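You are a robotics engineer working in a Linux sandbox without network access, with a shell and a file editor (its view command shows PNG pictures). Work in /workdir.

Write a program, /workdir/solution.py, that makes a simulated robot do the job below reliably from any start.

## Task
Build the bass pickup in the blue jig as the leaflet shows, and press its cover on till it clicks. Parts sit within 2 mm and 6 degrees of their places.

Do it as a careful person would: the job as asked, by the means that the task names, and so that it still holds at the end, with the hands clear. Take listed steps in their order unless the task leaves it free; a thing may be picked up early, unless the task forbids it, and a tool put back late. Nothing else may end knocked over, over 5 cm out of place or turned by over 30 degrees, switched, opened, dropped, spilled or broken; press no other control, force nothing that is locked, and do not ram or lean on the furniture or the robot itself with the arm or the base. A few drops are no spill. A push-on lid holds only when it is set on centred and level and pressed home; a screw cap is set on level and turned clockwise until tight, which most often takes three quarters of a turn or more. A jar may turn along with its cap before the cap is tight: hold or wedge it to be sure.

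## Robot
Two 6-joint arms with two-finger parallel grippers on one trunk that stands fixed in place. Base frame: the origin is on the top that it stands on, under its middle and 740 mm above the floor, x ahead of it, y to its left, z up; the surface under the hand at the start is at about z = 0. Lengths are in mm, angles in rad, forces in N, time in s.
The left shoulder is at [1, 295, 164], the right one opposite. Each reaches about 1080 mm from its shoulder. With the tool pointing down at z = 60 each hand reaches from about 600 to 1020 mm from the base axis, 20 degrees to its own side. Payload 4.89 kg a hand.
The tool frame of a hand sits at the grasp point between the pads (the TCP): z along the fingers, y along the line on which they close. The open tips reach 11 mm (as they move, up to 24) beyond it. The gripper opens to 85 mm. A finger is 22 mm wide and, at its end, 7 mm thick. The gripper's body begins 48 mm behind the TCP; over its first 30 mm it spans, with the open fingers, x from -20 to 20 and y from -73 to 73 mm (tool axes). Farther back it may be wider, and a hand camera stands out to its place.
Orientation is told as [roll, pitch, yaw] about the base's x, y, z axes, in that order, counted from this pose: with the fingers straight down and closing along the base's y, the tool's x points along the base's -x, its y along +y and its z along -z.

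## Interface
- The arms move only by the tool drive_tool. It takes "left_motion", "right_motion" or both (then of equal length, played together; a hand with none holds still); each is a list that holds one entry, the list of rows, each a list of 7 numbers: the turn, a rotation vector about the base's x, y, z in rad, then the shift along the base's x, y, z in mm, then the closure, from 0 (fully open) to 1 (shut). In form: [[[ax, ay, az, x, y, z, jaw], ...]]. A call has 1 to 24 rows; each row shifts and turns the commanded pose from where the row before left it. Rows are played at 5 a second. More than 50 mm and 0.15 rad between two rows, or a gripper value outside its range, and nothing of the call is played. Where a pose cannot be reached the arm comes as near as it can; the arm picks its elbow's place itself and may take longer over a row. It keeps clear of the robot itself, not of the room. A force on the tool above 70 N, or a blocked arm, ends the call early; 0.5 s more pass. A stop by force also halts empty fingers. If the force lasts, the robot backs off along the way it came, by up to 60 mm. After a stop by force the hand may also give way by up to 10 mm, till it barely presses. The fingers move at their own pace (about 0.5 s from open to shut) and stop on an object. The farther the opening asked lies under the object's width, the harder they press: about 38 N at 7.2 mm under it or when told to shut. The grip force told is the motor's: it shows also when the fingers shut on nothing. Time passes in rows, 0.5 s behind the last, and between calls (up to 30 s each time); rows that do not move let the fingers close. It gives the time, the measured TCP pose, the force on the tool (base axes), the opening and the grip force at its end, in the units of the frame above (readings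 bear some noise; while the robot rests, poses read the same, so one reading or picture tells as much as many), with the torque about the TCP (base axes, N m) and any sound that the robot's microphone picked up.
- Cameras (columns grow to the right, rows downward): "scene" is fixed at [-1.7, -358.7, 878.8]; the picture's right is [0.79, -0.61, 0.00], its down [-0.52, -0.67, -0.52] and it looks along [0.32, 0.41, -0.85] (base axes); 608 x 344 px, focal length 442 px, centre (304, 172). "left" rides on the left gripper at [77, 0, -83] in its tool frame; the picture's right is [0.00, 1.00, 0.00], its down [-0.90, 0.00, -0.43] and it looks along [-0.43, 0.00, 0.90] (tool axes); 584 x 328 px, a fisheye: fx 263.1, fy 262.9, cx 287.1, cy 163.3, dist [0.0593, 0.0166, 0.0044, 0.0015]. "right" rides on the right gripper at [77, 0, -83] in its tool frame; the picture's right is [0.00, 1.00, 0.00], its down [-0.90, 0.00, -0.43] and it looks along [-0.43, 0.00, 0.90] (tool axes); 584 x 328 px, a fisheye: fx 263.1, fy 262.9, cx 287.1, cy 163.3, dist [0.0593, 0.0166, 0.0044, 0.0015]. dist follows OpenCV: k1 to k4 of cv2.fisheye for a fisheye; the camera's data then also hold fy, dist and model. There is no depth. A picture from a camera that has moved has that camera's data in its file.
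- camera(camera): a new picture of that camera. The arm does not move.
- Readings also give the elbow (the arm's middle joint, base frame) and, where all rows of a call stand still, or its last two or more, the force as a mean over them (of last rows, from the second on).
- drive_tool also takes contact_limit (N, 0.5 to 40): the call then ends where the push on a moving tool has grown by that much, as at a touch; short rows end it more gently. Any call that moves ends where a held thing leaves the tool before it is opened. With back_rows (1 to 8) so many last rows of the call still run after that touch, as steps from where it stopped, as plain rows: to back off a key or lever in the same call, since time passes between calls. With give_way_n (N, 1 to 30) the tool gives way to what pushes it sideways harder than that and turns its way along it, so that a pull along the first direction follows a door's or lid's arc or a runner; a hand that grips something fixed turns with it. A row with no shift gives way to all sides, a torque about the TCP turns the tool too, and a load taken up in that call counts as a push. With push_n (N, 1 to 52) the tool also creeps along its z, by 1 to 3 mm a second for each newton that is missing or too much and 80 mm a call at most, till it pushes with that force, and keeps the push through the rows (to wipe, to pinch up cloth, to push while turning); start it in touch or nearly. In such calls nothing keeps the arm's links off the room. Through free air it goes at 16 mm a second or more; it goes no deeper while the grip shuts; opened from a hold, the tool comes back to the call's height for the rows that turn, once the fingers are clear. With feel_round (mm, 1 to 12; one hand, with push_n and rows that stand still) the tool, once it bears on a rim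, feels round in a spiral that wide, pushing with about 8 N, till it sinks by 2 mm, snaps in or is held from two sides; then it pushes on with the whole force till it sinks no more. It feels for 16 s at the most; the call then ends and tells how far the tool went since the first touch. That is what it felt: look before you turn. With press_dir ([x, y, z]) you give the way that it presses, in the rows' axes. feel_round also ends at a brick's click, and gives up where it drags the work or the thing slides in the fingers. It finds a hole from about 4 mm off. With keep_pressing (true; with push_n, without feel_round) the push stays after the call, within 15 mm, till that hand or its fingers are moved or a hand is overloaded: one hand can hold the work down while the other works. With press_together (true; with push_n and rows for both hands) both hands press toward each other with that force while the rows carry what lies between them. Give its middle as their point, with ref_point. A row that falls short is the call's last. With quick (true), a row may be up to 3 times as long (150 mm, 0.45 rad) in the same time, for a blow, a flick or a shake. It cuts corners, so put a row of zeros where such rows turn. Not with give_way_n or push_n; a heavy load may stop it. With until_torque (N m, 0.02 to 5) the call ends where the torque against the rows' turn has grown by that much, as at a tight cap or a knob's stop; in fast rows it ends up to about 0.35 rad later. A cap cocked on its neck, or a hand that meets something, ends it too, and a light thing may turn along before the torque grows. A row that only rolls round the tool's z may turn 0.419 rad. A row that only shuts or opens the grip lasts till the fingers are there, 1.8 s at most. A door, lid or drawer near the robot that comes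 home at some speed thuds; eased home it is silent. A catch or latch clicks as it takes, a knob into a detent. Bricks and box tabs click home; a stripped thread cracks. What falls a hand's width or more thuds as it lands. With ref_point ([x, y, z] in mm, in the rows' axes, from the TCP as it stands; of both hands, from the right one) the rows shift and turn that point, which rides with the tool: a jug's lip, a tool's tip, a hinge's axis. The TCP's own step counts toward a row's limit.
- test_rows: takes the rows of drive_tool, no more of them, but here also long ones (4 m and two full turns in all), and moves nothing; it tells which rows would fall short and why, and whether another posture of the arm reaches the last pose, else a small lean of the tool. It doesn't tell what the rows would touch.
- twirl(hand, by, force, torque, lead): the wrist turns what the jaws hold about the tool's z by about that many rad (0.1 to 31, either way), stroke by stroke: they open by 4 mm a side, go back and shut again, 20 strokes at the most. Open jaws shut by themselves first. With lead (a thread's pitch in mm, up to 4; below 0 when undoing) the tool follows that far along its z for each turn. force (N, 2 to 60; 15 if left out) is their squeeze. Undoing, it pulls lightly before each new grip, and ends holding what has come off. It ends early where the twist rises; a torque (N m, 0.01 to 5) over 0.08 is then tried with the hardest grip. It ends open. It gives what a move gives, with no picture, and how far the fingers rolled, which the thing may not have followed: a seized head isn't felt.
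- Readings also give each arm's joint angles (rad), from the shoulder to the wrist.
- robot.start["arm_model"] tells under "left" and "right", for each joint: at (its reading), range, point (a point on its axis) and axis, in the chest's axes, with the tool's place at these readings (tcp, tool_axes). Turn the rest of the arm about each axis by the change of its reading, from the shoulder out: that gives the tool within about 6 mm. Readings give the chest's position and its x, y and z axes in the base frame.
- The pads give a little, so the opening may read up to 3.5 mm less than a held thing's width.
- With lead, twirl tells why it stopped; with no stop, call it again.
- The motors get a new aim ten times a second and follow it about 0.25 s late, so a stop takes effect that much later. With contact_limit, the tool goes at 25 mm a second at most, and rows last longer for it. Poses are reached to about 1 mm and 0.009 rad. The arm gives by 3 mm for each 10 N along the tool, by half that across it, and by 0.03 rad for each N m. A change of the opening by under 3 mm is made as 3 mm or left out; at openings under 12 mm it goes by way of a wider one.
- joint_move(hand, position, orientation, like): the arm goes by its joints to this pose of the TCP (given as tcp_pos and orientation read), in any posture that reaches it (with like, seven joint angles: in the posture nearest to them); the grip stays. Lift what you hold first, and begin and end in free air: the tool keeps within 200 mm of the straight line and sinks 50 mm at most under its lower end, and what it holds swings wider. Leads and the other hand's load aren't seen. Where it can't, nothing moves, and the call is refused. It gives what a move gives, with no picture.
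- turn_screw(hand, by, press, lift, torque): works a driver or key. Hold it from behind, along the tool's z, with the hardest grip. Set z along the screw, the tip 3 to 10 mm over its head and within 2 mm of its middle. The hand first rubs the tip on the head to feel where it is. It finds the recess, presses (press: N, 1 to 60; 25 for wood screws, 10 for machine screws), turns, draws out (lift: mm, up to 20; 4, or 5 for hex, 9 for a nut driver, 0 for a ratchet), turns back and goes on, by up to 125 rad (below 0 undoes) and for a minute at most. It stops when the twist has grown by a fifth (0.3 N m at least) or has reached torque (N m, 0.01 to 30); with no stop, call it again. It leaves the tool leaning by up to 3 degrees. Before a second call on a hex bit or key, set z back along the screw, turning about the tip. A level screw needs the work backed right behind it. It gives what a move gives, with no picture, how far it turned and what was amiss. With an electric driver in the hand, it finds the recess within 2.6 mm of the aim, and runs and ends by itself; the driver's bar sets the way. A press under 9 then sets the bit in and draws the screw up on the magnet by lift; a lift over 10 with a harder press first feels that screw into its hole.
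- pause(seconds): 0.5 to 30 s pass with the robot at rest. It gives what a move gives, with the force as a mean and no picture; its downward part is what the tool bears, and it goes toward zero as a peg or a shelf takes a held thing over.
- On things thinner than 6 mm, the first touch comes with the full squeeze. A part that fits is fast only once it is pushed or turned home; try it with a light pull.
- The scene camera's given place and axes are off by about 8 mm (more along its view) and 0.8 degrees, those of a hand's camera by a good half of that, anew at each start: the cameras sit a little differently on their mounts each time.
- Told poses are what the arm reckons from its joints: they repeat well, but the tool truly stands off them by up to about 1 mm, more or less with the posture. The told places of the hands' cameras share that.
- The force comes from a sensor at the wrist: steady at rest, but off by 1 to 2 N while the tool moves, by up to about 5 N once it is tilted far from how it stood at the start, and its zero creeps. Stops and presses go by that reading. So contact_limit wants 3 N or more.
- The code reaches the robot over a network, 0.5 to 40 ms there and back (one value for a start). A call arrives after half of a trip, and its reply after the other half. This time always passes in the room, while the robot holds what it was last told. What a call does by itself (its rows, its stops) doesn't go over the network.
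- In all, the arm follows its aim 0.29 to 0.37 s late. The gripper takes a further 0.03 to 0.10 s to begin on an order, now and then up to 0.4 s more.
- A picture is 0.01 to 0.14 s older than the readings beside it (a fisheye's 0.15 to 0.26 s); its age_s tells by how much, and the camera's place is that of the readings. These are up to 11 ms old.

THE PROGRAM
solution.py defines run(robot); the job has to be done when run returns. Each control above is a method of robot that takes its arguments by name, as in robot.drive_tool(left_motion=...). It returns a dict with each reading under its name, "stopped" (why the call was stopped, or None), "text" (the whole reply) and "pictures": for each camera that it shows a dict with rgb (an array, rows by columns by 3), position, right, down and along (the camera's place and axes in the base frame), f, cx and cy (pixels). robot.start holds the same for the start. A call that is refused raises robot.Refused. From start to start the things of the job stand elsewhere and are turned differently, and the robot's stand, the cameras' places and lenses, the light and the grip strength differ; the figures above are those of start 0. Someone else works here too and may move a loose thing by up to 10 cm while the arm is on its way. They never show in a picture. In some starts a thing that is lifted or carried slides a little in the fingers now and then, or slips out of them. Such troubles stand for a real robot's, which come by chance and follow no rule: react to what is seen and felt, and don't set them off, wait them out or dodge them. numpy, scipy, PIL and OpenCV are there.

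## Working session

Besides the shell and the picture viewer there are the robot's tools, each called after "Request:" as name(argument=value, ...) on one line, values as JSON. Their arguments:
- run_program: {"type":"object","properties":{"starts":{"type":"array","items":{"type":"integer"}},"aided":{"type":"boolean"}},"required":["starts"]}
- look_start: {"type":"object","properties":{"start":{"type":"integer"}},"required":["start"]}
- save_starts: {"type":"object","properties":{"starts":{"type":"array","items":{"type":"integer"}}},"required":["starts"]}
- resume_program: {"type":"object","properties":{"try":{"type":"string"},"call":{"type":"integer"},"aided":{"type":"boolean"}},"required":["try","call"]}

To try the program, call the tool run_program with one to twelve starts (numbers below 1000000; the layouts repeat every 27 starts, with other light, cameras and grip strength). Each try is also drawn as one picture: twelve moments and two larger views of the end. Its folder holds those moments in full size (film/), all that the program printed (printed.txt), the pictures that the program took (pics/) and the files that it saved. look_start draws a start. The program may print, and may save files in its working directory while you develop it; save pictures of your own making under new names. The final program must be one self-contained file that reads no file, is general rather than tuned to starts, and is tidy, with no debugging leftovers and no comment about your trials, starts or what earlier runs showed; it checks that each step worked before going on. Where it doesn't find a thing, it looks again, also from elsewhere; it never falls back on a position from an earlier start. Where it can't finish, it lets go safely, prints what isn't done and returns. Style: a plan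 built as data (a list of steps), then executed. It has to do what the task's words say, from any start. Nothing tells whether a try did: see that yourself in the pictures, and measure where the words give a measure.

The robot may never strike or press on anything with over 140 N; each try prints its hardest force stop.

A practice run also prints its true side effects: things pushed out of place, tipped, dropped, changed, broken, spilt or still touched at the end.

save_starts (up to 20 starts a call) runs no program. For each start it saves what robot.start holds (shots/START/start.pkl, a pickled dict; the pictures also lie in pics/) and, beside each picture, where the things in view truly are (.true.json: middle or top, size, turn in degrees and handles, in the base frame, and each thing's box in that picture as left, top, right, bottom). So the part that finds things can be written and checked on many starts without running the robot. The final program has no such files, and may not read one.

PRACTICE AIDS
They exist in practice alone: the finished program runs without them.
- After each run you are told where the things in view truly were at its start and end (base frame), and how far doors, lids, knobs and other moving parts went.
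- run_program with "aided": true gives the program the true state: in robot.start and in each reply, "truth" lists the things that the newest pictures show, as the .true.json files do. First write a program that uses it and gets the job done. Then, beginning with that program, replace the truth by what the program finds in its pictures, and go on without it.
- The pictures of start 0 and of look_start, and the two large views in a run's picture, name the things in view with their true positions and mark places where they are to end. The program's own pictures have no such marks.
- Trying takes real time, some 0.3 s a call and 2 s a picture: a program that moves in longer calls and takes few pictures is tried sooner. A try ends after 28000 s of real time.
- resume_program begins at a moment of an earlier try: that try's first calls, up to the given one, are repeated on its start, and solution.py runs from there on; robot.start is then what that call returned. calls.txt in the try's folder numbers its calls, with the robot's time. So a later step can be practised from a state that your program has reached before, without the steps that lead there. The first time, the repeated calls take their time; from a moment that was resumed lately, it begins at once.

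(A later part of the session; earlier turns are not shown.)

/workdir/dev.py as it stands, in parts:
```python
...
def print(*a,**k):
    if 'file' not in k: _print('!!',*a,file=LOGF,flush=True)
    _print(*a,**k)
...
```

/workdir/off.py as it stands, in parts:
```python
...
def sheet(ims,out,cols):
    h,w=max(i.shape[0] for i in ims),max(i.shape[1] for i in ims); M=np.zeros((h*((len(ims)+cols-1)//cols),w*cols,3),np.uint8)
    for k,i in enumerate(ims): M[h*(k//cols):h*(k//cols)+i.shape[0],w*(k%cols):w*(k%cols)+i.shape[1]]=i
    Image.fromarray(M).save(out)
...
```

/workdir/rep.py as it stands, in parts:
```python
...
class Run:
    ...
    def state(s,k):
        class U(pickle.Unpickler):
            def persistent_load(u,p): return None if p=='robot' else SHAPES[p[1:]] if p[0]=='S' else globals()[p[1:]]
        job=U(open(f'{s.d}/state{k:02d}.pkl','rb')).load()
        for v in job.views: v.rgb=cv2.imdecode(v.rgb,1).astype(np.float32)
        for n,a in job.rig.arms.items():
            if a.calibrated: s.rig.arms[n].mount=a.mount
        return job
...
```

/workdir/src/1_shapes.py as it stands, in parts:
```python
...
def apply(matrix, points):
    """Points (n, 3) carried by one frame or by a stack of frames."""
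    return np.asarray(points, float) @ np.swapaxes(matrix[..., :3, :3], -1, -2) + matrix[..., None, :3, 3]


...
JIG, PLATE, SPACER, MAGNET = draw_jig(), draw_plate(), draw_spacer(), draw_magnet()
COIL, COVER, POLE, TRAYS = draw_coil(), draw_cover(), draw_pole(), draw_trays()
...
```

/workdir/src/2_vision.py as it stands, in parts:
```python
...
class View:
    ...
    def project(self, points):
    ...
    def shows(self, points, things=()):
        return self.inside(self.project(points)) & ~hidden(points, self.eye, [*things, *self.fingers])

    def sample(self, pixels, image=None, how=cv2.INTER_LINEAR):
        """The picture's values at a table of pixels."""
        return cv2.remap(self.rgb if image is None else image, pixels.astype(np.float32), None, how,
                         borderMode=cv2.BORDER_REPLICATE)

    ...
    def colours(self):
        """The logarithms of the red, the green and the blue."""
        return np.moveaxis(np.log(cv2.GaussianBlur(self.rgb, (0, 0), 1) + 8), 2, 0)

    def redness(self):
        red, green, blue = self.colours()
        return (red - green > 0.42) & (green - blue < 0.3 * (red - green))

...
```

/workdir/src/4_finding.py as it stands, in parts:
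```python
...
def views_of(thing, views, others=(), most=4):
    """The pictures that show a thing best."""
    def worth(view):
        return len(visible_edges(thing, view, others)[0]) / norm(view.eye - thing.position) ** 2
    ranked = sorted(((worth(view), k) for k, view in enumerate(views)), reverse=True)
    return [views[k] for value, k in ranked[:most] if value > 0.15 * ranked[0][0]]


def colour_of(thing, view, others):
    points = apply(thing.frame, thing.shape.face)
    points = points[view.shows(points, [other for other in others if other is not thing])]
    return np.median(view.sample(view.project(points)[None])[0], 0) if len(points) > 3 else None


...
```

```bash
cd /workdir && cat dev.py; cat e5.py | head -50; cat summ.py rep.py
```

```text
# ---- development hooks
import pickle, time, io, os, glob, traceback, base64, zlib
np.set_printoptions(suppress=True,precision=2,linewidth=200)
LOGF=open('log.txt','w'); NCALL=[0]; VLOG=[]; TRUTH=[None]; LASTPIC=[None]
def say(*a): print(*a,file=LOGF,flush=True)
SHAPES={s.name:s for s in (JIG,PLATE,SPACER,MAGNET,COIL,COVER,POLE,TRAYS,FURNITURE,LEAFLET,BENCH_TOP,TRUNK,ARM_FOOT)}
class Spy:
    def __init__(s,r): s.r=r; s.start=r.start; s.Refused=r.Refused
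    def __getattr__(s,n):
        def f(**k):
            NCALL[0]+=1; rep=getattr(s.r,n)(**k)
            if n=='camera': LASTPIC[0]=rep['pictures'][k['camera']]
            if rep.get('truth'): TRUTH[0]=rep['truth']
            if n=='drive_tool':
                h='left' if 'left_motion' in k else 'right'; rows=np.array(k[h+'_motion'][0]); o=' '.join(f'{a[:2]}={b}' for a,b in k.items() if 'motion' not in a)
                extra=[l for l in rep['text'].splitlines() if not l.startswith(('time','left_','right_','chest','stopped in','right joints','left joints'))]
                say(f'   #{NCALL[0]} {h[0]} n{len(rows)} d',rows[:,3:6].sum(0),o or '','->',np.array(rep[h+'_tcp_pos']),(np.array(rep[h+'_orientation'])*1000).round().astype(int),'F',np.array(rep[h+'_contact_force']),'w',rep[h+'_width'],('STOP' if "row's line" in rep['stopped'] else rep['stopped']) if rep['stopped'] else '',extra or '')
            if n=='test_rows' and 'short' in rep['text']: say('   test:',rep['text'][:200])
            return rep
        return f
class Pk(pickle.Pickler):
    def persistent_id(s,o):
        if isinstance(o,Shape) and SHAPES.get(o.name) is o: return 'S'+o.name
        if isinstance(o,Spy): return 'robot'
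        if isinstance(o,type) and o.__name__ in('Job','Scout','Rig','Arm','Thing','Shape','View'): return 'C'+o.__name__
def save_state(job,name):
    views=job.views; rd=job.rig.reading; job.rig.reading={k:v for k,v in rd.items() if k!='pictures'}
    job.views=[]
    for v in views:
        w=copy.copy(v); w.rgb=cv2.imencode('.jpg',v.rgb.astype(np.uint8),[1,97])[1]; w.edge_maps={}; job.views.append(w)
    try:
        def flat(o): return o
        with open(name,'wb') as f: DevPk(f).dump(job)
    finally: job.views=views; job.rig.reading=rd
def _make(name,d):
    o=object.__new__(globals()[name]); return o
class DevPk(Pk):
    def reducer_override(s,o):
        if type(o).__name__ in('Job','Scout','Rig','Arm','Thing','Shape','View') and not isinstance(o,type):
            return (object.__new__,(type(o),),o.__dict__)
        return NotImplemented
def load_state(data,robot):
    class U(pickle.Unpickler):
        def persistent_load(s,p): return robot if p=='robot' else SHAPES[p[1:]] if p[0]=='S' else globals()[p[1:]]
    job=U(io.BytesIO(data)).load()
    for v in job.views: v.rgb=cv2.imdecode(v.rgb,1).astype(np.float32)
    return job
def draw(view,things,name,scale=2):
    im=cv2.resize(view.rgb.clip(0,255).astype(np.uint8),None,fx=scale,fy=scale,interpolation=cv2.INTER_CUBIC)
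    for t in things:
        if len(t.shape.edges):
            e,pl=visible_edges(t,view,things)
            if len(e):
                for p in view.project(apply(pl,e[:,:3])): cv2.circle(im,tuple(int(x) for x in np.round((p+.5)*scale-.5)),0,(255,0,255) if t.shape is not POLE else (0,255,0),-1)
    cv2.imwrite(name,im[...,::-1],[1,90])
def wrap_method(cls,name,after):
    old=getattr(cls,name)
    def f(self,*a,**k):
        r=old(self,*a,**k); after(self,r,*a); return r
    setattr(cls,name,f)
def P(f): 
    p=np.r_[f[:3,3],np.degrees(Rotation.from_matrix(f[:3,:3]).as_euler('xyz'))] if abs(f[2,0])<.99 else np.r_[f[:3,3],np.degrees(attitude_of(f))]
    return p
def snap(job,tag):
    v=job.views[-1]; draw(v,job.screens(),f'o{NCALL[0]:03d}_{tag}.jpg')
    VLOG.append(dict(pic={**LASTPIC[0],'rgb':cv2.imencode('.jpg',np.asarray(LASTPIC[0]['rgb'],np.uint8),[1,97])[1]},call=NCALL[0],tag=tag,opening=job.rig.width(job.arm),arm=job.arm.name,mount=job.arm.mount,grip=job.arm.grip,things=[(t.shape.name,t.frame,t is job.arm.held,t in job.built.values()) for t in job.rig.loose if t.shape.name!='cloth']))
def a_sight(job,r,step,*a):
    v=job.views[-1]; o=job.screens(); snap(job,'sight')
    say(f' sight #{NCALL[0]} grip',P(job.arm.grip),'ag',round(agreement([job.arm.held],[v],o),2),'jig',P(job.built['jig'].frame),round(agreement(list(job.built.values()),[v],o),2),'off seat',P(inv(job.seat_of(step))@job.arm.held.frame))
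wrap_method(Job,'sight',a_sight)
def a_confirm(job,r,thing):
    snap(job,'confirm'); say(f' confirm #{NCALL[0]}',thing.shape.name,r,P(thing.frame),round(agreement([thing],job.views[-1:],job.screens(thing)),2))
wrap_method(Job,'confirm',a_confirm)
def a_check(job,r,step,thing):
    snap(job,'seat'); say(f' seat #{NCALL[0]}',r,P(inv(job.seat_of(step))@thing.frame),np.round(job.note,2))
wrap_method(Job,'looks_seated',a_check)
wrap_method(Job,'tamp',lambda job,r,step: say(' tamp',r,np.array(job.felt)))
def a_watch(job,r):
    if getattr(job,'slide',None): say(' slide?',np.round(job.slide[:2],2),P(job.slide[2]),'taken',P(job.arm.taken)); job.slide=None
wrap_method(Job,'watch_grip',a_watch)
def a_insert(job,r,step,aside):
    s=job.seat_poses(step)[0]; e=job.rig.pose(job.arm)-s
    say(' insert',r,aside,'err',job.seat_of(step)[:3,:3].T@e[:3],np.degrees(e[3:]),'lowest',job.lowest(s))
wrap_method(Job,'insert',a_insert)
wrap_method(Job,'go_to_grasp',lambda job,r,thing,*a: say(' grasp',job.arm.name,'at',P(thing.frame),*(('cost',round(r.cost,1),P(r.hand),r.width,r.opening,r.direct) if r else ('NONE',))))
wrap_method(Job,'inspect',lambda job,r,pole,*a: say(' inspect',r,P(pole.frame)))
wrap_method(Job,'search',lambda job,r,shape,point: say(' search',shape.name,point,'missing',job.missing(shape),[P(t.frame) for t in job.stock(shape)][-1:]))
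wrap_method(Job,'set_down',lambda job,r: say(' set_down',P(frame(*job.arm.aim))))
def a_survey(job,r):
    say('mount',P(job.arm.mount))
    for t in job.rig.loose: say('  ',t.shape.name,P(t.frame))
wrap_method(Job,'survey',a_survey)
_print=print
def print(*a,**k):
    if 'file' not in k: _print('!!',*a,file=LOGF,flush=True)
    _print(*a,**k)
_build=Job.build
def build(job,step):
    k=PLAN.index(step)
    if k>=STOP_AT: raise SystemExit
    if SAVE: save_state(job,f'state{k:02d}.pkl')
    say(f'== {k} {step.name} after call {NCALL[0]} t={job.rig.reading["time"]} cpu={time.process_time():.0f}')
    return _build(job,step)
Job.build=build
STOP_AT=99; SAVE=True; RESUME=None; ASIDE={}; DROP={}
wrap_method(Job,'gauge_pole',lambda job,r: say(' gauge shift',P(job.arm.grip)-P(job.arm.taken)))
_insert=Job.insert
def insert(job,step,aside):
    k=PLAN.index(step)
    if k in ASIDE: aside=ASIDE.pop(k); say(' INJECT aside',aside)
    return _insert(job,step,aside)
Job.insert=insert
_run=run
def run(robot):
    spy=Spy(robot)
    try:
        if RESUME:
            path,k,NCALL[0]=RESUME; job=load_state(open(path,'rb').read(),spy)
            job.rig.reading={**job.rig.reading,**{a:b for a,b in robot.start.items() if a!='pictures'}}
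            job.__dict__.setdefault('failed',[]); job.__dict__.setdefault('mishaps',[]); job.part=None; job.rig.clicked=False
            for step in PLAN[k:]: job.build(step)
            job.withdraw()
        else: _run(spy)
    except SystemExit: pass
    except Exception: say(traceback.format_exc()); _print(traceback.format_exc()[-150:])
    say('END calls',NCALL[0],'cpu',round(time.process_time()))
    pickle.dump(VLOG,open('vlog.pkl','wb'))
import re
s=open('rep.py').read()
s=s.replace("        s.L=pickle","        for n,a in s.rig.arms.items():\n            if os.path.exists(f'{s.d}/pics/000_{n}.png'): a.tint=tint_of(load_pic(f'{s.d}/pics/000_{n}.png'))\n        s.L=pickle")
open('rep.py','w').write(s)
import sys,re,glob
for d in sorted(glob.glob(sys.argv[1]+'*'),key=lambda d:int(d.split('start')[-1])):
    L=open(d+'/log.txt').read().splitlines(); out=[]; step=None; n=0; notes=[]
    for l in L:
        if l.startswith('=='): step=int(l.split()[1])
        elif l.startswith(' insert False'): notes.append(f'{step}x')
        elif l.startswith(' tamp') and (len(l.split('[')[1].strip(' ]').split())>1 or 'False' in l): notes.append(f'{step}tamp'+l[l.index('['):])
        elif l.startswith(' slide?'): notes.append(f'{step}slide'+l[8:l.index(']')+1])
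        elif l.startswith(' seat') and 'False' in l: notes.append(f'{step}look?')
        elif l.startswith(' gauge') and abs(float(l.split('[')[1].split()[0]))>1: notes.append(f'{step}g'+l.split('[')[1].split()[0])
        elif 'fe=3.5' in l: notes.append(f'{step}feel')
        elif l.startswith(' INJECT'): notes.append(f'{step}INJ')
        elif l.startswith(' set_down'): notes.append(f'{step}sd')
        elif l.startswith(' grasp left'): notes.append(f'{step}L')
        elif l.startswith(' search'): notes.append(f'{step}search(m{l.split("missing")[1].split()[0]})')
        elif l.startswith('!!'): notes.append(f'\n      [{l[3:]}]')
        elif 'heard' in l: notes.append(f'{step}:'+re.search(r"heard: ([^']*)",l)[1])
        elif 'stopped' in l and 'left the tool' not in l: notes.append(f'{step}STOPPED')
        elif re.match(r'\S*(Error|Trouble|Refused)',l): notes.append('\n    FAIL '+l[:200])
    print(d.split('/')[-1],'last step',step,L[-1][:40],'|',' '.join(notes))
"""replay helpers"""
from offrun import *
import os,warnings
warnings.filterwarnings('ignore')
SHAPES={s.name:s for s in (JIG,PLATE,SPACER,MAGNET,COIL,COVER,POLE,TRAYS,FURNITURE,LEAFLET,BENCH_TOP,TRUNK,ARM_FOOT)}
class Run:
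    def __init__(s,d):
        s.d=d if '/' in d else 'runs/'+d
        s.cams=[int(l.split()[0]) for l in open(s.d+'/calls.txt') if 'camera' in l]
        s.fs=[x for x in sorted(glob.glob(s.d+'/pics/*.png'),key=lambda f:int(f.split('/')[-1].split('_')[0])) if '/000_' not in x]
        s.rig=Rig(Fake(pickle.load(open('shots/0/start.pkl','rb'))))
        for n,a in s.rig.arms.items():
            if os.path.exists(f'{s.d}/pics/000_{n}.png'): a.tint=tint_of(load_pic(f'{s.d}/pics/000_{n}.png'))
        s.L=pickle.load(open(s.d+'/vlog.pkl','rb')) if os.path.exists(s.d+'/vlog.pkl') else []
        for e in s.L: s.rig.arms[e['arm']].mount=e['mount']
    def state(s,k):
        class U(pickle.Unpickler):
            def persistent_load(u,p): return None if p=='robot' else SHAPES[p[1:]] if p[0]=='S' else globals()[p[1:]]
        job=U(open(f'{s.d}/state{k:02d}.pkl','rb')).load()
        for v in job.views: v.rgb=cv2.imdecode(v.rgb,1).astype(np.float32)
        for n,a in job.rig.arms.items():
            if a.calibrated: s.rig.arms[n].mount=a.mount
        return job
    def V(s,c,opening=85):
        f=s.fs[s.cams.index(c)]; return View(load_pic(f),s.rig.arms[f[:-4].split('_')[-1]],opening)
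    def E(s,c):
        e=[e for e in s.L if e['call']==c][-1]; v,T=view_of(s.d,e,s.rig); return e,v,T
```

View /workdir/start0/pics/000_scene.png

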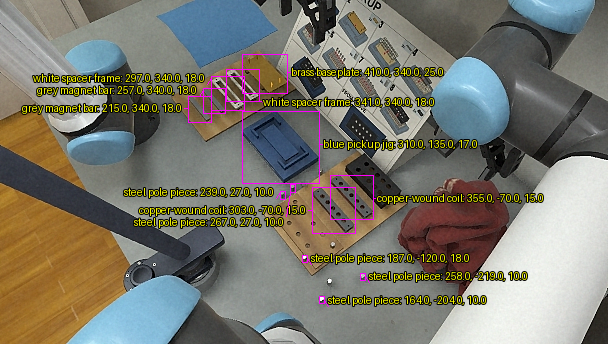

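```bash
cd /workdir && cat offrun.py off.py t5.py t29.py; ls runs | tr '\n' ' '; python summ.py runs/016
```

```text
from off import *
SH.update({'pole piece':POLE})
def load_v(folder):
    """views of a dev run with the things as the program believed them"""
    L=pickle.load(open(folder+'/vlog.pkl','rb'))
    st=pickle.load(open('shots/0/start.pkl','rb'))
    st['pictures']={c:load_pic(f'{folder}/pics/000_{c}.png') for c in('left','right','scene')} if glob.glob(folder+'/pics/000_left.png') else st['pictures']
    return L,st
def view_of(folder,e,rig):
    if 'pic' in e:
        arm=copy.copy(rig.arms[e['arm']]); arm.mount=e['mount']; p=dict(e['pic']); p['rgb']=cv2.imdecode(p['rgb'],1); v=View(p,arm,e['opening'])
        T=[Thing(SH[n],f) for n,f,h,b in e['things']]
        for t,(n,f,h,b) in zip(T,e['things']): t.held,t.built=h,b
        return v,T
    cams=[int(l.split()[0]) for l in open(folder+'/calls.txt') if 'camera' in l]
    f=[x for x in sorted(glob.glob(folder+'/pics/*.png')) if '/000_' not in x][cams.index(e['call'])]
    arm=copy.copy(rig.arms[e['arm']]); arm.mount=e['mount']
    v=View(load_pic(f),arm,e['opening'])
    T=[Thing(SH[n],f) for n,f,h,b in e['things']]
    for t,(n,f,h,b) in zip(T,e['things']): t.held,t.built=h,b
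    return v,T
def P(f): return np.r_[f[:3,3],np.degrees(Rotation.from_matrix(f[:3,:3]).as_euler('xyz'))]
"""offline helpers"""
import pickle,json,glob,time,sys
import build
from PIL import Image
exec(build.source())
np.set_printoptions(suppress=True,precision=2,linewidth=160)
def load_pic(path):
    p=json.load(open(path[:-4]+'.json')); p['rgb']=np.array(Image.open(path).convert('RGB')); return p
class Fake:
    class Refused(Exception): pass
    def __init__(s,start):
        s.start=start; s.rd=dict(start); s.rd['text']=''; s.rd['stopped']=None
    def test_rows(s,**k): return {'text':''}
    def drive_tool(s,**k):
        for n in('left','right'):
            for r in k.get(n+'_motion',[[]])[0]:
                F=frame(*s.rd[n+'_tcp_pos'],*s.rd[n+'_orientation']); F[:3,3]+=r[3:6]; F[:3,:3]=Rotation.from_rotvec(r[:3]).as_matrix()@F[:3,:3]
                p=pose_of(F); s.rd[n+'_tcp_pos']=p[:3]; s.rd[n+'_orientation']=p[3:]; s.rd[n+'_width']=85*(1-r[6])
        return dict(s.rd)
def truth(s):
    seen={}
    for c in ['scene','left','right']:
        for t in json.load(open(f'shots/{s}/pics/000_{c}.true.json'))['things']: seen[(t['name'],tuple(t['centre']))]=t
    return list(seen.values())
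def load_run(folder):
    L=pickle.load(open(folder+'/log.pkl','rb')); st=L['start']
    st['pictures']={c:load_pic(f'{folder}/pics/000_{c}.png') for c in('left','right','scene')}
    rig=Rig(Fake(st)); files=[f for f in sorted(glob.glob(folder+'/pics/*.png')) if '/000_' not in f]
    views=[]
    for f,(tag,name,w) in zip(files,L['log']):
        v=View(load_pic(f),rig.arms[name],w); v.tag=tag; v.file=f; views.append(v)
    rig.set_bench(L['bench'])
    return rig,views,L
def overlay(view,things,scale=2,others=None,crop=None):
    im=cv2.resize(view.rgb.clip(0,255).astype(np.uint8),None,fx=scale,fy=scale,interpolation=cv2.INTER_CUBIC)
    for t in things:
        e,pl=visible_edges(t,view,things if others is None else others)
        if len(e):
            for p in view.project(apply(pl,e[:,:3])): cv2.circle(im,tuple(int(x) for x in np.round((p+.5)*scale-.5)),1 if scale>2 else 0,(255,0,255) if t.shape is not POLE else (0,255,0),-1)
    if crop is not None:
        c=(view.project(np.array(crop[0],float))*scale).astype(int); h=int(crop[1]*scale)
        im=np.pad(im,((h,h),(h,h),(0,0))); c=np.clip(c,0,[im.shape[1]-2*h-1,im.shape[0]-2*h-1]); im=im[c[1]:c[1]+2*h,c[0]:c[0]+2*h]
    return im
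def sheet(ims,out,cols):
    h,w=max(i.shape[0] for i in ims),max(i.shape[1] for i in ims); M=np.zeros((h*((len(ims)+cols-1)//cols),w*cols,3),np.uint8)
    for k,i in enumerate(ims): M[h*(k//cols):h*(k//cols)+i.shape[0],w*(k%cols):w*(k%cols)+i.shape[1]]=i
    Image.fromarray(M).save(out)
RUNS=['runs/007_start7']+sorted(glob.glob('runs/008_start*'))
def num(r): return int(r.split('start')[-1])
def load_cal(r):
    rig,V,L=load_run(r); m,j,t,sl=pickle.load(open('cal.pkl','rb'))[r]; rig.arms['right'].mount=m; rig.set_bench(t)
    for v,s in zip(V,sl): v.slack=s
    return rig,V,Thing(JIG,j)
SH={s.name:s for s in(JIG,PLATE,SPACER,MAGNET,COIL,COVER)}
def load_parts(r):
    rig,V,jig=load_cal(r); K=[Thing(SH[n],f) for n,f in pickle.load(open('parts.pkl','rb'))[r]]
    return rig,V,K
def true_poles(r): return [t for t in truth(num(r)%27) if 'pole' in t['name']]
from off import *
out={}
for r in RUNS:
    rig,V,K=load_parts(r); S=[v for v in V if v.tag=='right']; t=time.time()
    K=K+[rig.leaflet]+rig.body
    ch=Chart(spot(rig.bench.frame,(-50,-230,0))[:2],(240,170),2)
    F=find_poles(S,[rig.bench],K,ch,10); T=true_poles(r); line=''
    for m,p in F:
        q=min(T,key=lambda q:norm(p.position-q['centre'])); e=p.position-q['centre']; tl=np.degrees(tilt_of(p.frame))
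        line+=f' {m:.2f}'+((f'[{norm(e[:2]):.1f},{e[2]:.0f}]'+(f't{tl:.0f}/{q["tilt"]}' if abs(tl)>1 or q['tilt'] else '')) if norm(e)<6 else f'?t{tl:.0f}')
    print(num(r),line,round(time.time()-t,1)); out[r]=[(m,p.frame) for m,p in F]
pickle.dump(out,open('poles.pkl','wb'))
from t20 import *
st=pickle.load(open('shots/0/start.pkl','rb'))
class F2(Fake):
    def camera(s,camera):
        p=load_pic(fs[cams.index(650)]); H=frame(*s.rd['right_tcp_pos'],*s.rd['right_orientation'])@job.arm.camera
        p.update(position=H[:3,3],right=H[:3,0],down=H[:3,1],along=H[:3,2]); return {'pictures':{camera:p}}
    def drive_tool(s,**k):
        r=Fake.drive_tool(s,**k); r['right_width']=max(r['right_width'],9.0); s.rd['right_width']=r['right_width']
        print('  drive',np.round(r['right_tcp_pos'],1),{a:b for a,b in k.items() if 'motion' not in a}); return r
job.mishaps=[];job.part=None
fk=F2(st); fk.rd.update({k:v for k,v in job.rig.reading.items()}); job.rig.robot=fk
step=PLAN[15]; p=job.stock(POLE)[0]; p.frame=frame(239,-195,9.5)
job.confirm=lambda t:True; job.refit=lambda v,p:True
print(job.attempt(step), P(job.seat_of(step)), P(job.built['jig'].frame))
003_start0 004_start0 005_start0 006_start0 007_start0 007_start7 008_start27 008_start28 008_start31 008_start39 008_start41 008_start44 008_start46 008_start47 008_start50 008_start52 009_start0 010_start0 011_start0 012_start1 012_start12 012_start19 012_start7 013_start0 014_start1 014_start12 014_start19 014_start7 015_start7 016_start56 016_start57 016_start58 016_start62 016_start64 016_start65 016_start68 016_start72 016_start74 016_start75 016_start77 016_start78 016_start56 last step 3    #219 r n4 d [-0.7 -0.   8. ] co=6 ->  | 
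      [far magnet: the fingers missed the magnet] 3search(m0) 3slide[0.5  0.67] 3x 3x 3x 3x 3x
016_start57 last step None END calls 26 cpu 3 | 
      [Stopped: the right camera could not be calibrated] 
      [Not done: baseplate, far spacer, near spacer, far magnet, near magnet, far coil, near coil, far pole piece 1, far pole piece 2, far pole piece 3, far pole piece 4, far pole piece 5, near pole piece 1, near pole piece 2, near pole piece 3, near pole piece 4, near pole piece 5, cover]
016_start58 last step 17 END calls 932 cpu 260 | 
      [near coil: the coil slipped out of the fingers] 6search(m0) 
      [far pole piece 1: the pole piece slipped out of the fingers] 7search(m0) 8INJ 8feel 9sd 9feel 10feel 11look? 12g-1.02 12look? 13sd 13g2.21 13INJ 13feel 14sd 14feel 15sd 15sd 15sd 15sd 
      [near pole piece 4: the pole piece slipped out of the fingers] 15search(m0) 15sd 15sd 15feel 16sd 
      [cover: the jig is nowhere to be seen] 17sd 
      [cover: the jig is nowhere to be seen] 17sd 
      [cover: the jig is nowhere to be seen] 17sd 17:snap 
      [The pickup is built and its cover is on.]
016_start62 last step None END calls 36 cpu 4 | 
      [Stopped: the right camera could not be calibrated] 
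      [Not done: baseplate, far spacer, near spacer, far magnet, near magnet, far coil, near coil, far pole piece 1, far pole piece 2, far pole piece 3, far pole piece 4, far pole piece 5, near pole piece 1, near pole piece 2, near pole piece 3, near pole piece 4, near pole piece 5, cover]
016_start64 last step 4 END calls 261 cpu 206 | 
      [near magnet: the fingers missed the magnet] 4search(m0) 
      [Stopped: there is no magnet that a hand can take] 
      [Not done: near magnet, far coil, near coil, far pole piece 1, far pole piece 2, far pole piece 3, far pole piece 4, far pole piece 5, near pole piece 1, near pole piece 2, near pole piece 3, near pole piece 4, near pole piece 5, cover]
016_start65 last step None    #67 r n3 d [-2.25  7.58 -1.24]  -> [4 | 
016_start68 last step 17 END calls 632 cpu 202 | 3slide[0.55 0.57] 8INJ 11feel 12feel 13INJ 13feel 14look? 
      [near pole piece 4: the pole piece is no longer where it was] 15search(m0) 15feel 15look? 16sd 16sd 17x 17x 17x 17x 17:snap 
      [The pickup is built and its cover is on.]
016_start72 last step 0    #214 r n1 d [0. 0. 0.]  -> [219.1  46 | 0L 0slide[0.36 0.93] 
      [baseplate: the jig has been moved out of reach] 0sd 
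      [baseplate: the baseplate slipped out of the fingers] 0search(m0) 
      [baseplate: the baseplate slipped out of the fingers] 0search(m0) 
      [baseplate: the baseplate slipped out of the fingers]
016_start74 last step 17 END calls 738 cpu 201 | 0L 
      [baseplate: the fingers missed the baseplate] 0search(m0) 0L 
      [baseplate: the fingers missed the baseplate] 0search(m0) 0L 
      [baseplate: the fingers missed the baseplate] 0search(m0) 0L 
      [baseplate: the fingers missed the baseplate] 0search(m0) 0L 
      [baseplate: the fingers missed the baseplate] 0search(m0) 0L 
      [baseplate: the fingers missed the baseplate] 0search(m0) 0L 
      [baseplate: the fingers missed the baseplate] 0search(m0) 0L 
      [baseplate: the baseplate slipped out of the fingers] 0search(m0) 
      [near spacer: the spacer is no longer where it was] 2search(m0) 7feel 8INJ 8feel 9feel 10feel 11look? 12g-1.25 12feel 13g-1.34 13INJ 14feel 16sd 16feel 17:snap 
      [The pickup is built and its cover is on.]
016_start75 last step 17 END calls 608 cpu 196 | 3slide[0.73 0.75] 8INJ 8feel 10look? 13g-1.71 13INJ 13feel 13look? 15sd 16sd 16sd 17:snap 
      [The pickup is built and its cover is on.]
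016_start77 last step 17 END calls 584 cpu 213 | 8INJ 8feel 12g1.72 13g1.1 13INJ 13feel 
      [near pole piece 3: the pole piece is no longer where it was] 14search(m0) 14look? 15g1.2 16sd 16g1.49 17:snap 
      [The pickup is built and its cover is on.]
016_start78 last step 17 END calls 827 cpu 203 | 0L 0slide[0.76 0.99] 8INJ 8feel 13INJ 13feel 14look? 15sd 15g1.09 16feel 16look? 
      [cover: the jig has been moved out of reach] 17sd 
      [cover: the jig has been moved out of reach] 17sd 
      [cover: the jig has been moved out of reach] 17sd 
      [cover: the jig has been moved out of reach] 17sd 
      [cover: the jig has been moved out of reach] 17sd 
      [cover: the jig has been moved out of reach] 17sd 
      [cover: the jig has been moved out of reach] 17sd 
      [cover: the jig has been moved out of reach] 17sd 
      [cover: the jig has been moved out of reach] 
      [Stopped: the cover could not be fitted] 
      [Not done: cover] 17sd
```

```bash
cd /workdir && cat > t46.py <<'EOF'
from rep import *
rows={}
for d in sorted(glob.glob('runs/016_start*'))+sorted(glob.glob('runs/014_start*')):
    if not os.path.exists(d+'/state00.pkl'): continue
    R=Run(d); job=R.state(0)
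    first=int([l for l in open(d+'/log.txt') if l.startswith('== 0')][0].split('after call')[1].split()[0])
    V=[R.V(c) for c in R.cams if c<=first]
    T=[t for t in job.rig.loose if t.shape.name!='cloth']
    s=''
    for t in T:
        if t.shape is POLE or t.shape is JIG: continue
        C=[colour_of(t,v,T) for v in views_of(t,V,T)]; C=np.array([c for c in C if c is not None])
        L=np.log(C+10); rows.setdefault(t.shape.name,[]).append((d,L[:,0]-L[:,2],L[:,1]-L[:,2],L[:,0]-L[:,1],C[:,1]))
    print(d,R.rig.arms['right'].tint)
for n,r in rows.items():
    print(n)
    for d,rb,gb,rg,g in r: print('  ',d[-8:],'r-b',rb,'g-b',gb,'r-g',rg,'G',g.round())
EOF
python t46.py 2>&1 | cut -c1-190 | awk 'NR<=14 || /^[a-z]/ || NR%2==0'
```

```text
Traceback (most recent call last):
  File "/workdir/t46.py", line 5, in <module>
    R=Run(d); job=R.state(0)
  File "/workdir/rep.py", line 9, in __init__
    s.cams=[int(l.split()[0]) for l in open(s.d+'/calls.txt') if 'camera' in l]
                                       ~~~~^^^^^^^^^^^^^^^^^^
FileNotFoundError: [Errno 2] No such file or directory: 'runs/016_start56/calls.txt'
```

```bash
cd /workdir && sed -i "s#if not os.path.exists(d+'/state00.pkl'): continue#if not (os.path.exists(d+'/state00.pkl') and os.path.exists(d+'/calls.txt')): continue#" t46.py && python t46.py 2>&1 | cut -c1-190 | awk 'NR<=14 || /^[a-z]/ || NR%2==0'
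```

```text
runs/016_start58 [1.04 1.02 0.94]
runs/016_start64 [1.1  1.01 0.9 ]
runs/016_start68 [1.01 1.02 0.97]
runs/016_start74 [1.02 1.03 0.95]
runs/016_start75 [1.03 1.01 0.96]
runs/016_start77 [1.06 1.02 0.93]
runs/016_start78 [1.08 1.03 0.9 ]
runs/014_start1 [1.01 1.03 0.96]
runs/014_start12 [1.06 1.03 0.92]
runs/014_start19 [1.06 1.01 0.93]
runs/014_start7 [1.05 1.02 0.94]
cover
   _start58 r-b [ 0.04  0.02 -0.01  0.  ] g-b [ 0.01 -0.   -0.04 -0.  ] r-g [0.03 0.02 0.03 0.01] G [34. 38. 36. 52.]
   _start64 r-b [ 0.    0.    0.04 -0.01] g-b [-0.02 -0.01  0.   -0.03] r-g [0.02 0.02 0.04 0.01] G [44. 46. 37. 58.]
   _start74 r-b [-0.03 -0.   -0.01 -0.03] g-b [-0.04 -0.03 -0.03 -0.03] r-g [0.01 0.03 0.01 0.  ] G [48. 45. 44. 50.]
   _start77 r-b [0.04 0.02 0.   0.01] g-b [ 0.01 -0.   -0.    0.  ] r-g [0.03 0.03 0.01 0.01] G [30. 36. 39. 35.]
   4_start1 r-b [ 0.02 -0.    0.    0.01] g-b [ 0.01 -0.01 -0.   -0.  ] r-g [0.01 0.01 0.01 0.01] G [30. 37. 43. 34.]
   _start19 r-b [0.03 0.02 0.02 0.05] g-b [ 0.01 -0.    0.01  0.04] r-g [0.02 0.02 0.02 0.01] G [30. 39. 37. 38.]
baseplate
   _start64 r-b [0.96 0.93 0.94 0.93] g-b [0.71 0.69 0.71 0.7 ] r-g [0.25 0.24 0.23 0.23] G [ 94. 101. 132. 127.]
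   _start74 r-b [0.94 0.93 0.86 0.46] g-b [0.71 0.71 0.65 0.33] r-g [0.23 0.23 0.21 0.13] G [105. 108. 104. 103.]
   _start77 r-b [1.   0.96 0.91 0.95] g-b [0.74 0.72 0.67 0.72] r-g [0.26 0.25 0.24 0.23] G [ 78.  84.  92. 102.]
   4_start1 r-b [0.97 0.97 0.96 0.96] g-b [0.71 0.72 0.71 0.71] r-g [0.26 0.25 0.25 0.25] G [ 98.  82. 112. 105.]
   _start19 r-b [0.95 0.93 0.81 0.94] g-b [0.71 0.7  0.58 0.69] r-g [0.24 0.24 0.23 0.24] G [ 98. 104. 102. 106.]
spacer
   _start58 r-b [ 0.05 -0.05 -0.01 -0.04] g-b [ 0.03 -0.03  0.   -0.03] r-g [ 0.02 -0.02 -0.01 -0.02] G [196. 208. 192. 201.]
   _start64 r-b [0.03 0.   0.02 0.  ] g-b [0.02 0.01 0.01 0.  ] r-g [ 0.01 -0.    0.01  0.  ] G [207. 232. 217. 232.]
   _start68 r-b [0. 0. 0. 0.] g-b [ 0. -0. -0. -0.] r-g [0. 0. 0. 0.] G [212. 240. 249. 249.]
   _start74 r-b [0.04 0.03 0.01 0.03] g-b [0.03 0.02 0.01 0.02] r-g [0.02 0.01 0.   0.01] G [186. 212. 228. 215.]
   _start75 r-b [ 0.07 -0.    0.05  0.  ] g-b [0.05 0.   0.03 0.  ] r-g [ 0.02 -0.    0.01  0.  ] G [223. 247. 222. 247.]
   _start77 r-b [0.03 0.03 0.03 0.03] g-b [0.02 0.02 0.03 0.02] r-g [0.01 0.01 0.01 0.01] G [154. 171. 183. 173.]
   _start78 r-b [ 0.01 -0.01  0.   -0.02] g-b [ 0.   -0.01  0.   -0.01] r-g [ 0. -0.  0. -0.] G [227. 230. 236. 214.]
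   4_start1 r-b [0.06 0.06 0.05 0.06] g-b [0.04 0.04 0.03 0.04] r-g [0.02 0.02 0.02 0.02] G [181. 188. 191. 187.]
   _start12 r-b [ 0.06  0.04 -0.    0.  ] g-b [ 0.03  0.02 -0.    0.01] r-g [ 0.02  0.01 -0.   -0.  ] G [198. 218. 238. 226.]
   _start19 r-b [0.06 0.05 0.05 0.05] g-b [0.04 0.03 0.03 0.03] r-g [0.02 0.02 0.02 0.02] G [176. 219. 188. 210.]
   4_start7 r-b [-0.    0.08  0.   -0.  ] g-b [0.   0.05 0.   0.  ] r-g [-0.    0.03 -0.   -0.  ] G [244. 207. 244. 244.]
coil
   _start58 r-b [-0.01 -0.03 -0.03 -0.04] g-b [-0.01 -0.02 -0.02 -0.02] r-g [-0.   -0.01 -0.01 -0.02] G [91. 91. 93. 93.]
   _start64 r-b [-0.06 -0.06 -0.04 -0.07] g-b [-0.04 -0.04 -0.03 -0.04] r-g [-0.02 -0.02 -0.01 -0.02] G [130. 112.  97. 123.]
   _start68 r-b [-0.08 -0.09 -0.08 -0.08] g-b [-0.05 -0.05 -0.05 -0.05] r-g [-0.03 -0.03 -0.03 -0.03] G [130. 134. 127. 109.]
   _start74 r-b [-0.07 -0.06 -0.07 -0.06] g-b [-0.05 -0.04 -0.04 -0.04] r-g [-0.03 -0.02 -0.03 -0.02] G [117.  74. 113.  92.]
   _start75 r-b [-0.04 -0.04 -0.04 -0.03] g-b [-0.02 -0.02 -0.03 -0.02] r-g [-0.01 -0.02 -0.02 -0.01] G [ 98. 138. 139. 107.]
   _start77 r-b [-0.05 -0.05 -0.05 -0.06] g-b [-0.02 -0.03 -0.02 -0.03] r-g [-0.02 -0.02 -0.02 -0.02] G [82. 73. 85. 78.]
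   _start78 r-b [-0.03 -0.05 -0.02 -0.06] g-b [-0.02 -0.03 -0.02 -0.03] r-g [-0.01 -0.02 -0.   -0.03] G [ 91. 113.  97. 113.]
   4_start1 r-b [-0.04 -0.03 -0.03 -0.03] g-b [-0.02 -0.01 -0.02 -0.02] r-g [-0.02 -0.01 -0.01 -0.01] G [97. 83. 78. 89.]
   _start12 r-b [-0.05 -0.05 -0.05 -0.05] g-b [-0.03 -0.03 -0.03 -0.03] r-g [-0.01 -0.02 -0.02 -0.01] G [109. 117. 102. 102.]
   _start19 r-b [-0.04 -0.04 -0.04 -0.04] g-b [-0.02 -0.03 -0.03 -0.03] r-g [-0.02 -0.   -0.01 -0.01] G [83. 96. 92. 70.]
   4_start7 r-b [-0.03 -0.04 -0.06 -0.05] g-b [-0.02 -0.03 -0.04 -0.04] r-g [-0.01 -0.01 -0.02 -0.02] G [ 86.  87. 111. 102.]
magnet
   _start58 r-b [-0.04 -0.04 -0.01 -0.01] g-b [-0.03 -0.04 -0.02 -0.02] r-g [-0.    0.01  0.01  0.01] G [145. 144. 113. 124.]
   _start64 r-b [-0.08 -0.07 -0.06 -0.02] g-b [-0.06 -0.06 -0.05 -0.01] r-g [-0.02 -0.01 -0.01 -0.  ] G [162. 160. 174. 120.]
   _start68 r-b [-0.08 -0.08 -0.05 -0.05] g-b [-0.06 -0.06 -0.03 -0.03] r-g [-0.02 -0.02 -0.01 -0.01] G [161. 178. 158. 151.]
   _start74 r-b [-0.08 -0.06 -0.03 -0.03] g-b [-0.07 -0.05 -0.02 -0.02] r-g [-0.01 -0.01 -0.01 -0.01] G [148. 145. 115. 127.]
   _start75 r-b [-0.05 -0.03  0.    0.01] g-b [-0.04 -0.03 -0.01 -0.  ] r-g [-0.01  0.    0.01  0.01] G [196. 167. 158. 157.]
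   _start77 r-b [-0.05 -0.03 -0.    0.01] g-b [-0.04 -0.03 -0.01 -0.  ] r-g [-0.01 -0.    0.01  0.01] G [113. 110. 101.  88.]
   _start78 r-b [-0.07 -0.04 -0.01 -0.03] g-b [-0.06 -0.03 -0.01 -0.02] r-g [-0.01 -0.01 -0.   -0.  ] G [165. 159. 150. 134.]
   4_start1 r-b [-0.03 -0.02  0.01  0.  ] g-b [-0.03 -0.03  0.   -0.  ] r-g [-0.    0.01  0.01  0.01] G [123. 135. 101. 113.]
   _start12 r-b [-0.06 -0.05 -0.01 -0.  ] g-b [-0.06 -0.05 -0.01 -0.01] r-g [-0.01 -0.    0.    0.01] G [156. 156. 131. 139.]
   _start19 r-b [-0.02 -0.05 -0.01 -0.01] g-b [-0.03 -0.04 -0.02 -0.02] r-g [ 0.01 -0.02  0.01  0.01] G [122. 140. 104. 107.]
   4_start7 r-b [-0.06 -0.05 -0.02 -0.03] g-b [-0.05 -0.04 -0.03 -0.03] r-g [-0.   -0.    0.01  0.  ] G [185. 199. 159. 178.]
```

```bash
cd /workdir && cat > t47.py <<'EOF'
from rep import *
for d in sorted(glob.glob('runs/016_start*'))+sorted(glob.glob('runs/014_start*')):
    if not (os.path.exists(d+'/state00.pkl') and os.path.exists(d+'/calls.txt')): continue
    R=Run(d); job=R.state(0)
    first=int([l for l in open(d+'/log.txt') if l.startswith('== 0')][0].split('after call')[1].split()[0])
    V=[R.V(c) for c in R.cams if c<=first]
    T=[t for t in job.rig.loose if t.shape.name!='cloth']; B=job.rig.bench.frame
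    def col(pts):
        out=[]
        for v in V:
            p=pts[v.shows(pts,T)]
            if len(p)>5: out.append(np.median(v.sample(v.project(p)[None])[0],0))
        L=np.log(np.array(out)+10); return 'g-b',np.percentile(L[:,1]-L[:,2],[0,50,100]),'r-g',np.percentile(L[:,0]-L[:,1],[0,50,100])
    tray=apply(B,[(x,y,8) for x in range(-120,130,20) for y in (128,282,-124)]); bench=apply(B,[(x,y,0) for x in range(-180,-140,10) for y in range(-100,100,20)])
    red=np.vstack([np.stack(v.colours(),-1)[v.redness()] for v in V]); 
    print(d[-7:],'tray',*col(tray),'bench',*col(bench),'red',len(red),np.percentile(red[:,0]-red[:,1],[5,50,95]),np.percentile(red[:,1]-red[:,2],[5,50,95]))
    if d.endswith('64'):
        ims=[]
        for v in V[-9:]:
            im=v.rgb.astype(np.uint8).copy(); m=v.redness(); im[m]=(im[m]*0.5+np.array([0,127,0])).astype(np.uint8); ims.append(im)
        sheet(ims,'v/a.png',3)
EOF
python t47.py 2>&1 | cut -c1-230
```

```text
start58 tray g-b [0.29 0.36 0.43] r-g [0.18 0.21 0.23] bench g-b [-0.    0.    0.01] r-g [-0.01 -0.    0.  ] red 179279 [0.45 0.61 0.7 ] [-0.02  0.02  0.09]
start64 tray g-b [0.26 0.33 0.39] r-g [0.16 0.19 0.21] bench g-b [-0.03 -0.02 -0.  ] r-g [-0.02 -0.02 -0.01] red 78506 [0.46 0.62 0.69] [0.   0.04 0.11]
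start68 tray g-b [0.19 0.33 0.39] r-g [0.15 0.18 0.21] bench g-b [-0.04 -0.03  0.01] r-g [-0.03 -0.02 -0.01] red 134202 [0.44 0.6  0.68] [-0.02  0.02  0.07]
start74 tray g-b [0.25 0.34 0.39] r-g [0.16 0.19 0.24] bench g-b [-0.02 -0.02 -0.  ] r-g [-0.02 -0.02 -0.01] red 82162 [0.46 0.61 0.69] [-0.    0.04  0.09]
start75 tray g-b [0.26 0.35 0.4 ] r-g [0.18 0.2  0.22] bench g-b [-0.01 -0.01  0.  ] r-g [-0.01 -0.01 -0.  ] red 146973 [0.46 0.63 0.7 ] [-0.01  0.05  0.09]
start77 tray g-b [0.28 0.35 0.4 ] r-g [0.17 0.2  0.23] bench g-b [-0.01 -0.01  0.  ] r-g [-0.03 -0.01 -0.01] red 185330 [0.46 0.62 0.71] [-0.    0.04  0.11]
start78 tray g-b [0.29 0.35 0.42] r-g [0.17 0.19 0.25] bench g-b [-0.02 -0.02 -0.01] r-g [-0.02 -0.02 -0.01] red 68566 [0.46 0.62 0.72] [0.01 0.06 0.14]
_start1 tray g-b [0.29 0.36 0.43] r-g [0.17 0.21 0.23] bench g-b [-0.01  0.    0.01] r-g [-0.01 -0.01  0.  ] red 97004 [0.46 0.61 0.7 ] [-0.02  0.04  0.11]
start12 tray g-b [0.25 0.34 0.38] r-g [0.16 0.19 0.22] bench g-b [-0.02 -0.01 -0.01] r-g [-0.02 -0.01 -0.01] red 171198 [0.46 0.61 0.7 ] [-0.    0.04  0.1 ]
start19 tray g-b [0.26 0.35 0.41] r-g [0.17 0.21 0.24] bench g-b [-0.01 -0.    0.  ] r-g [-0.02 -0.01 -0.  ] red 106946 [0.46 0.61 0.71] [-0.02  0.04  0.11]
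_start7 tray g-b [0.28 0.34 0.4 ] r-g [0.17 0.2  0.22] bench g-b [-0.01 -0.01 -0.  ] r-g [-0.01 -0.01 -0.  ] red 130206 [0.45 0.6  0.68] [-0.01  0.02  0.07]
```

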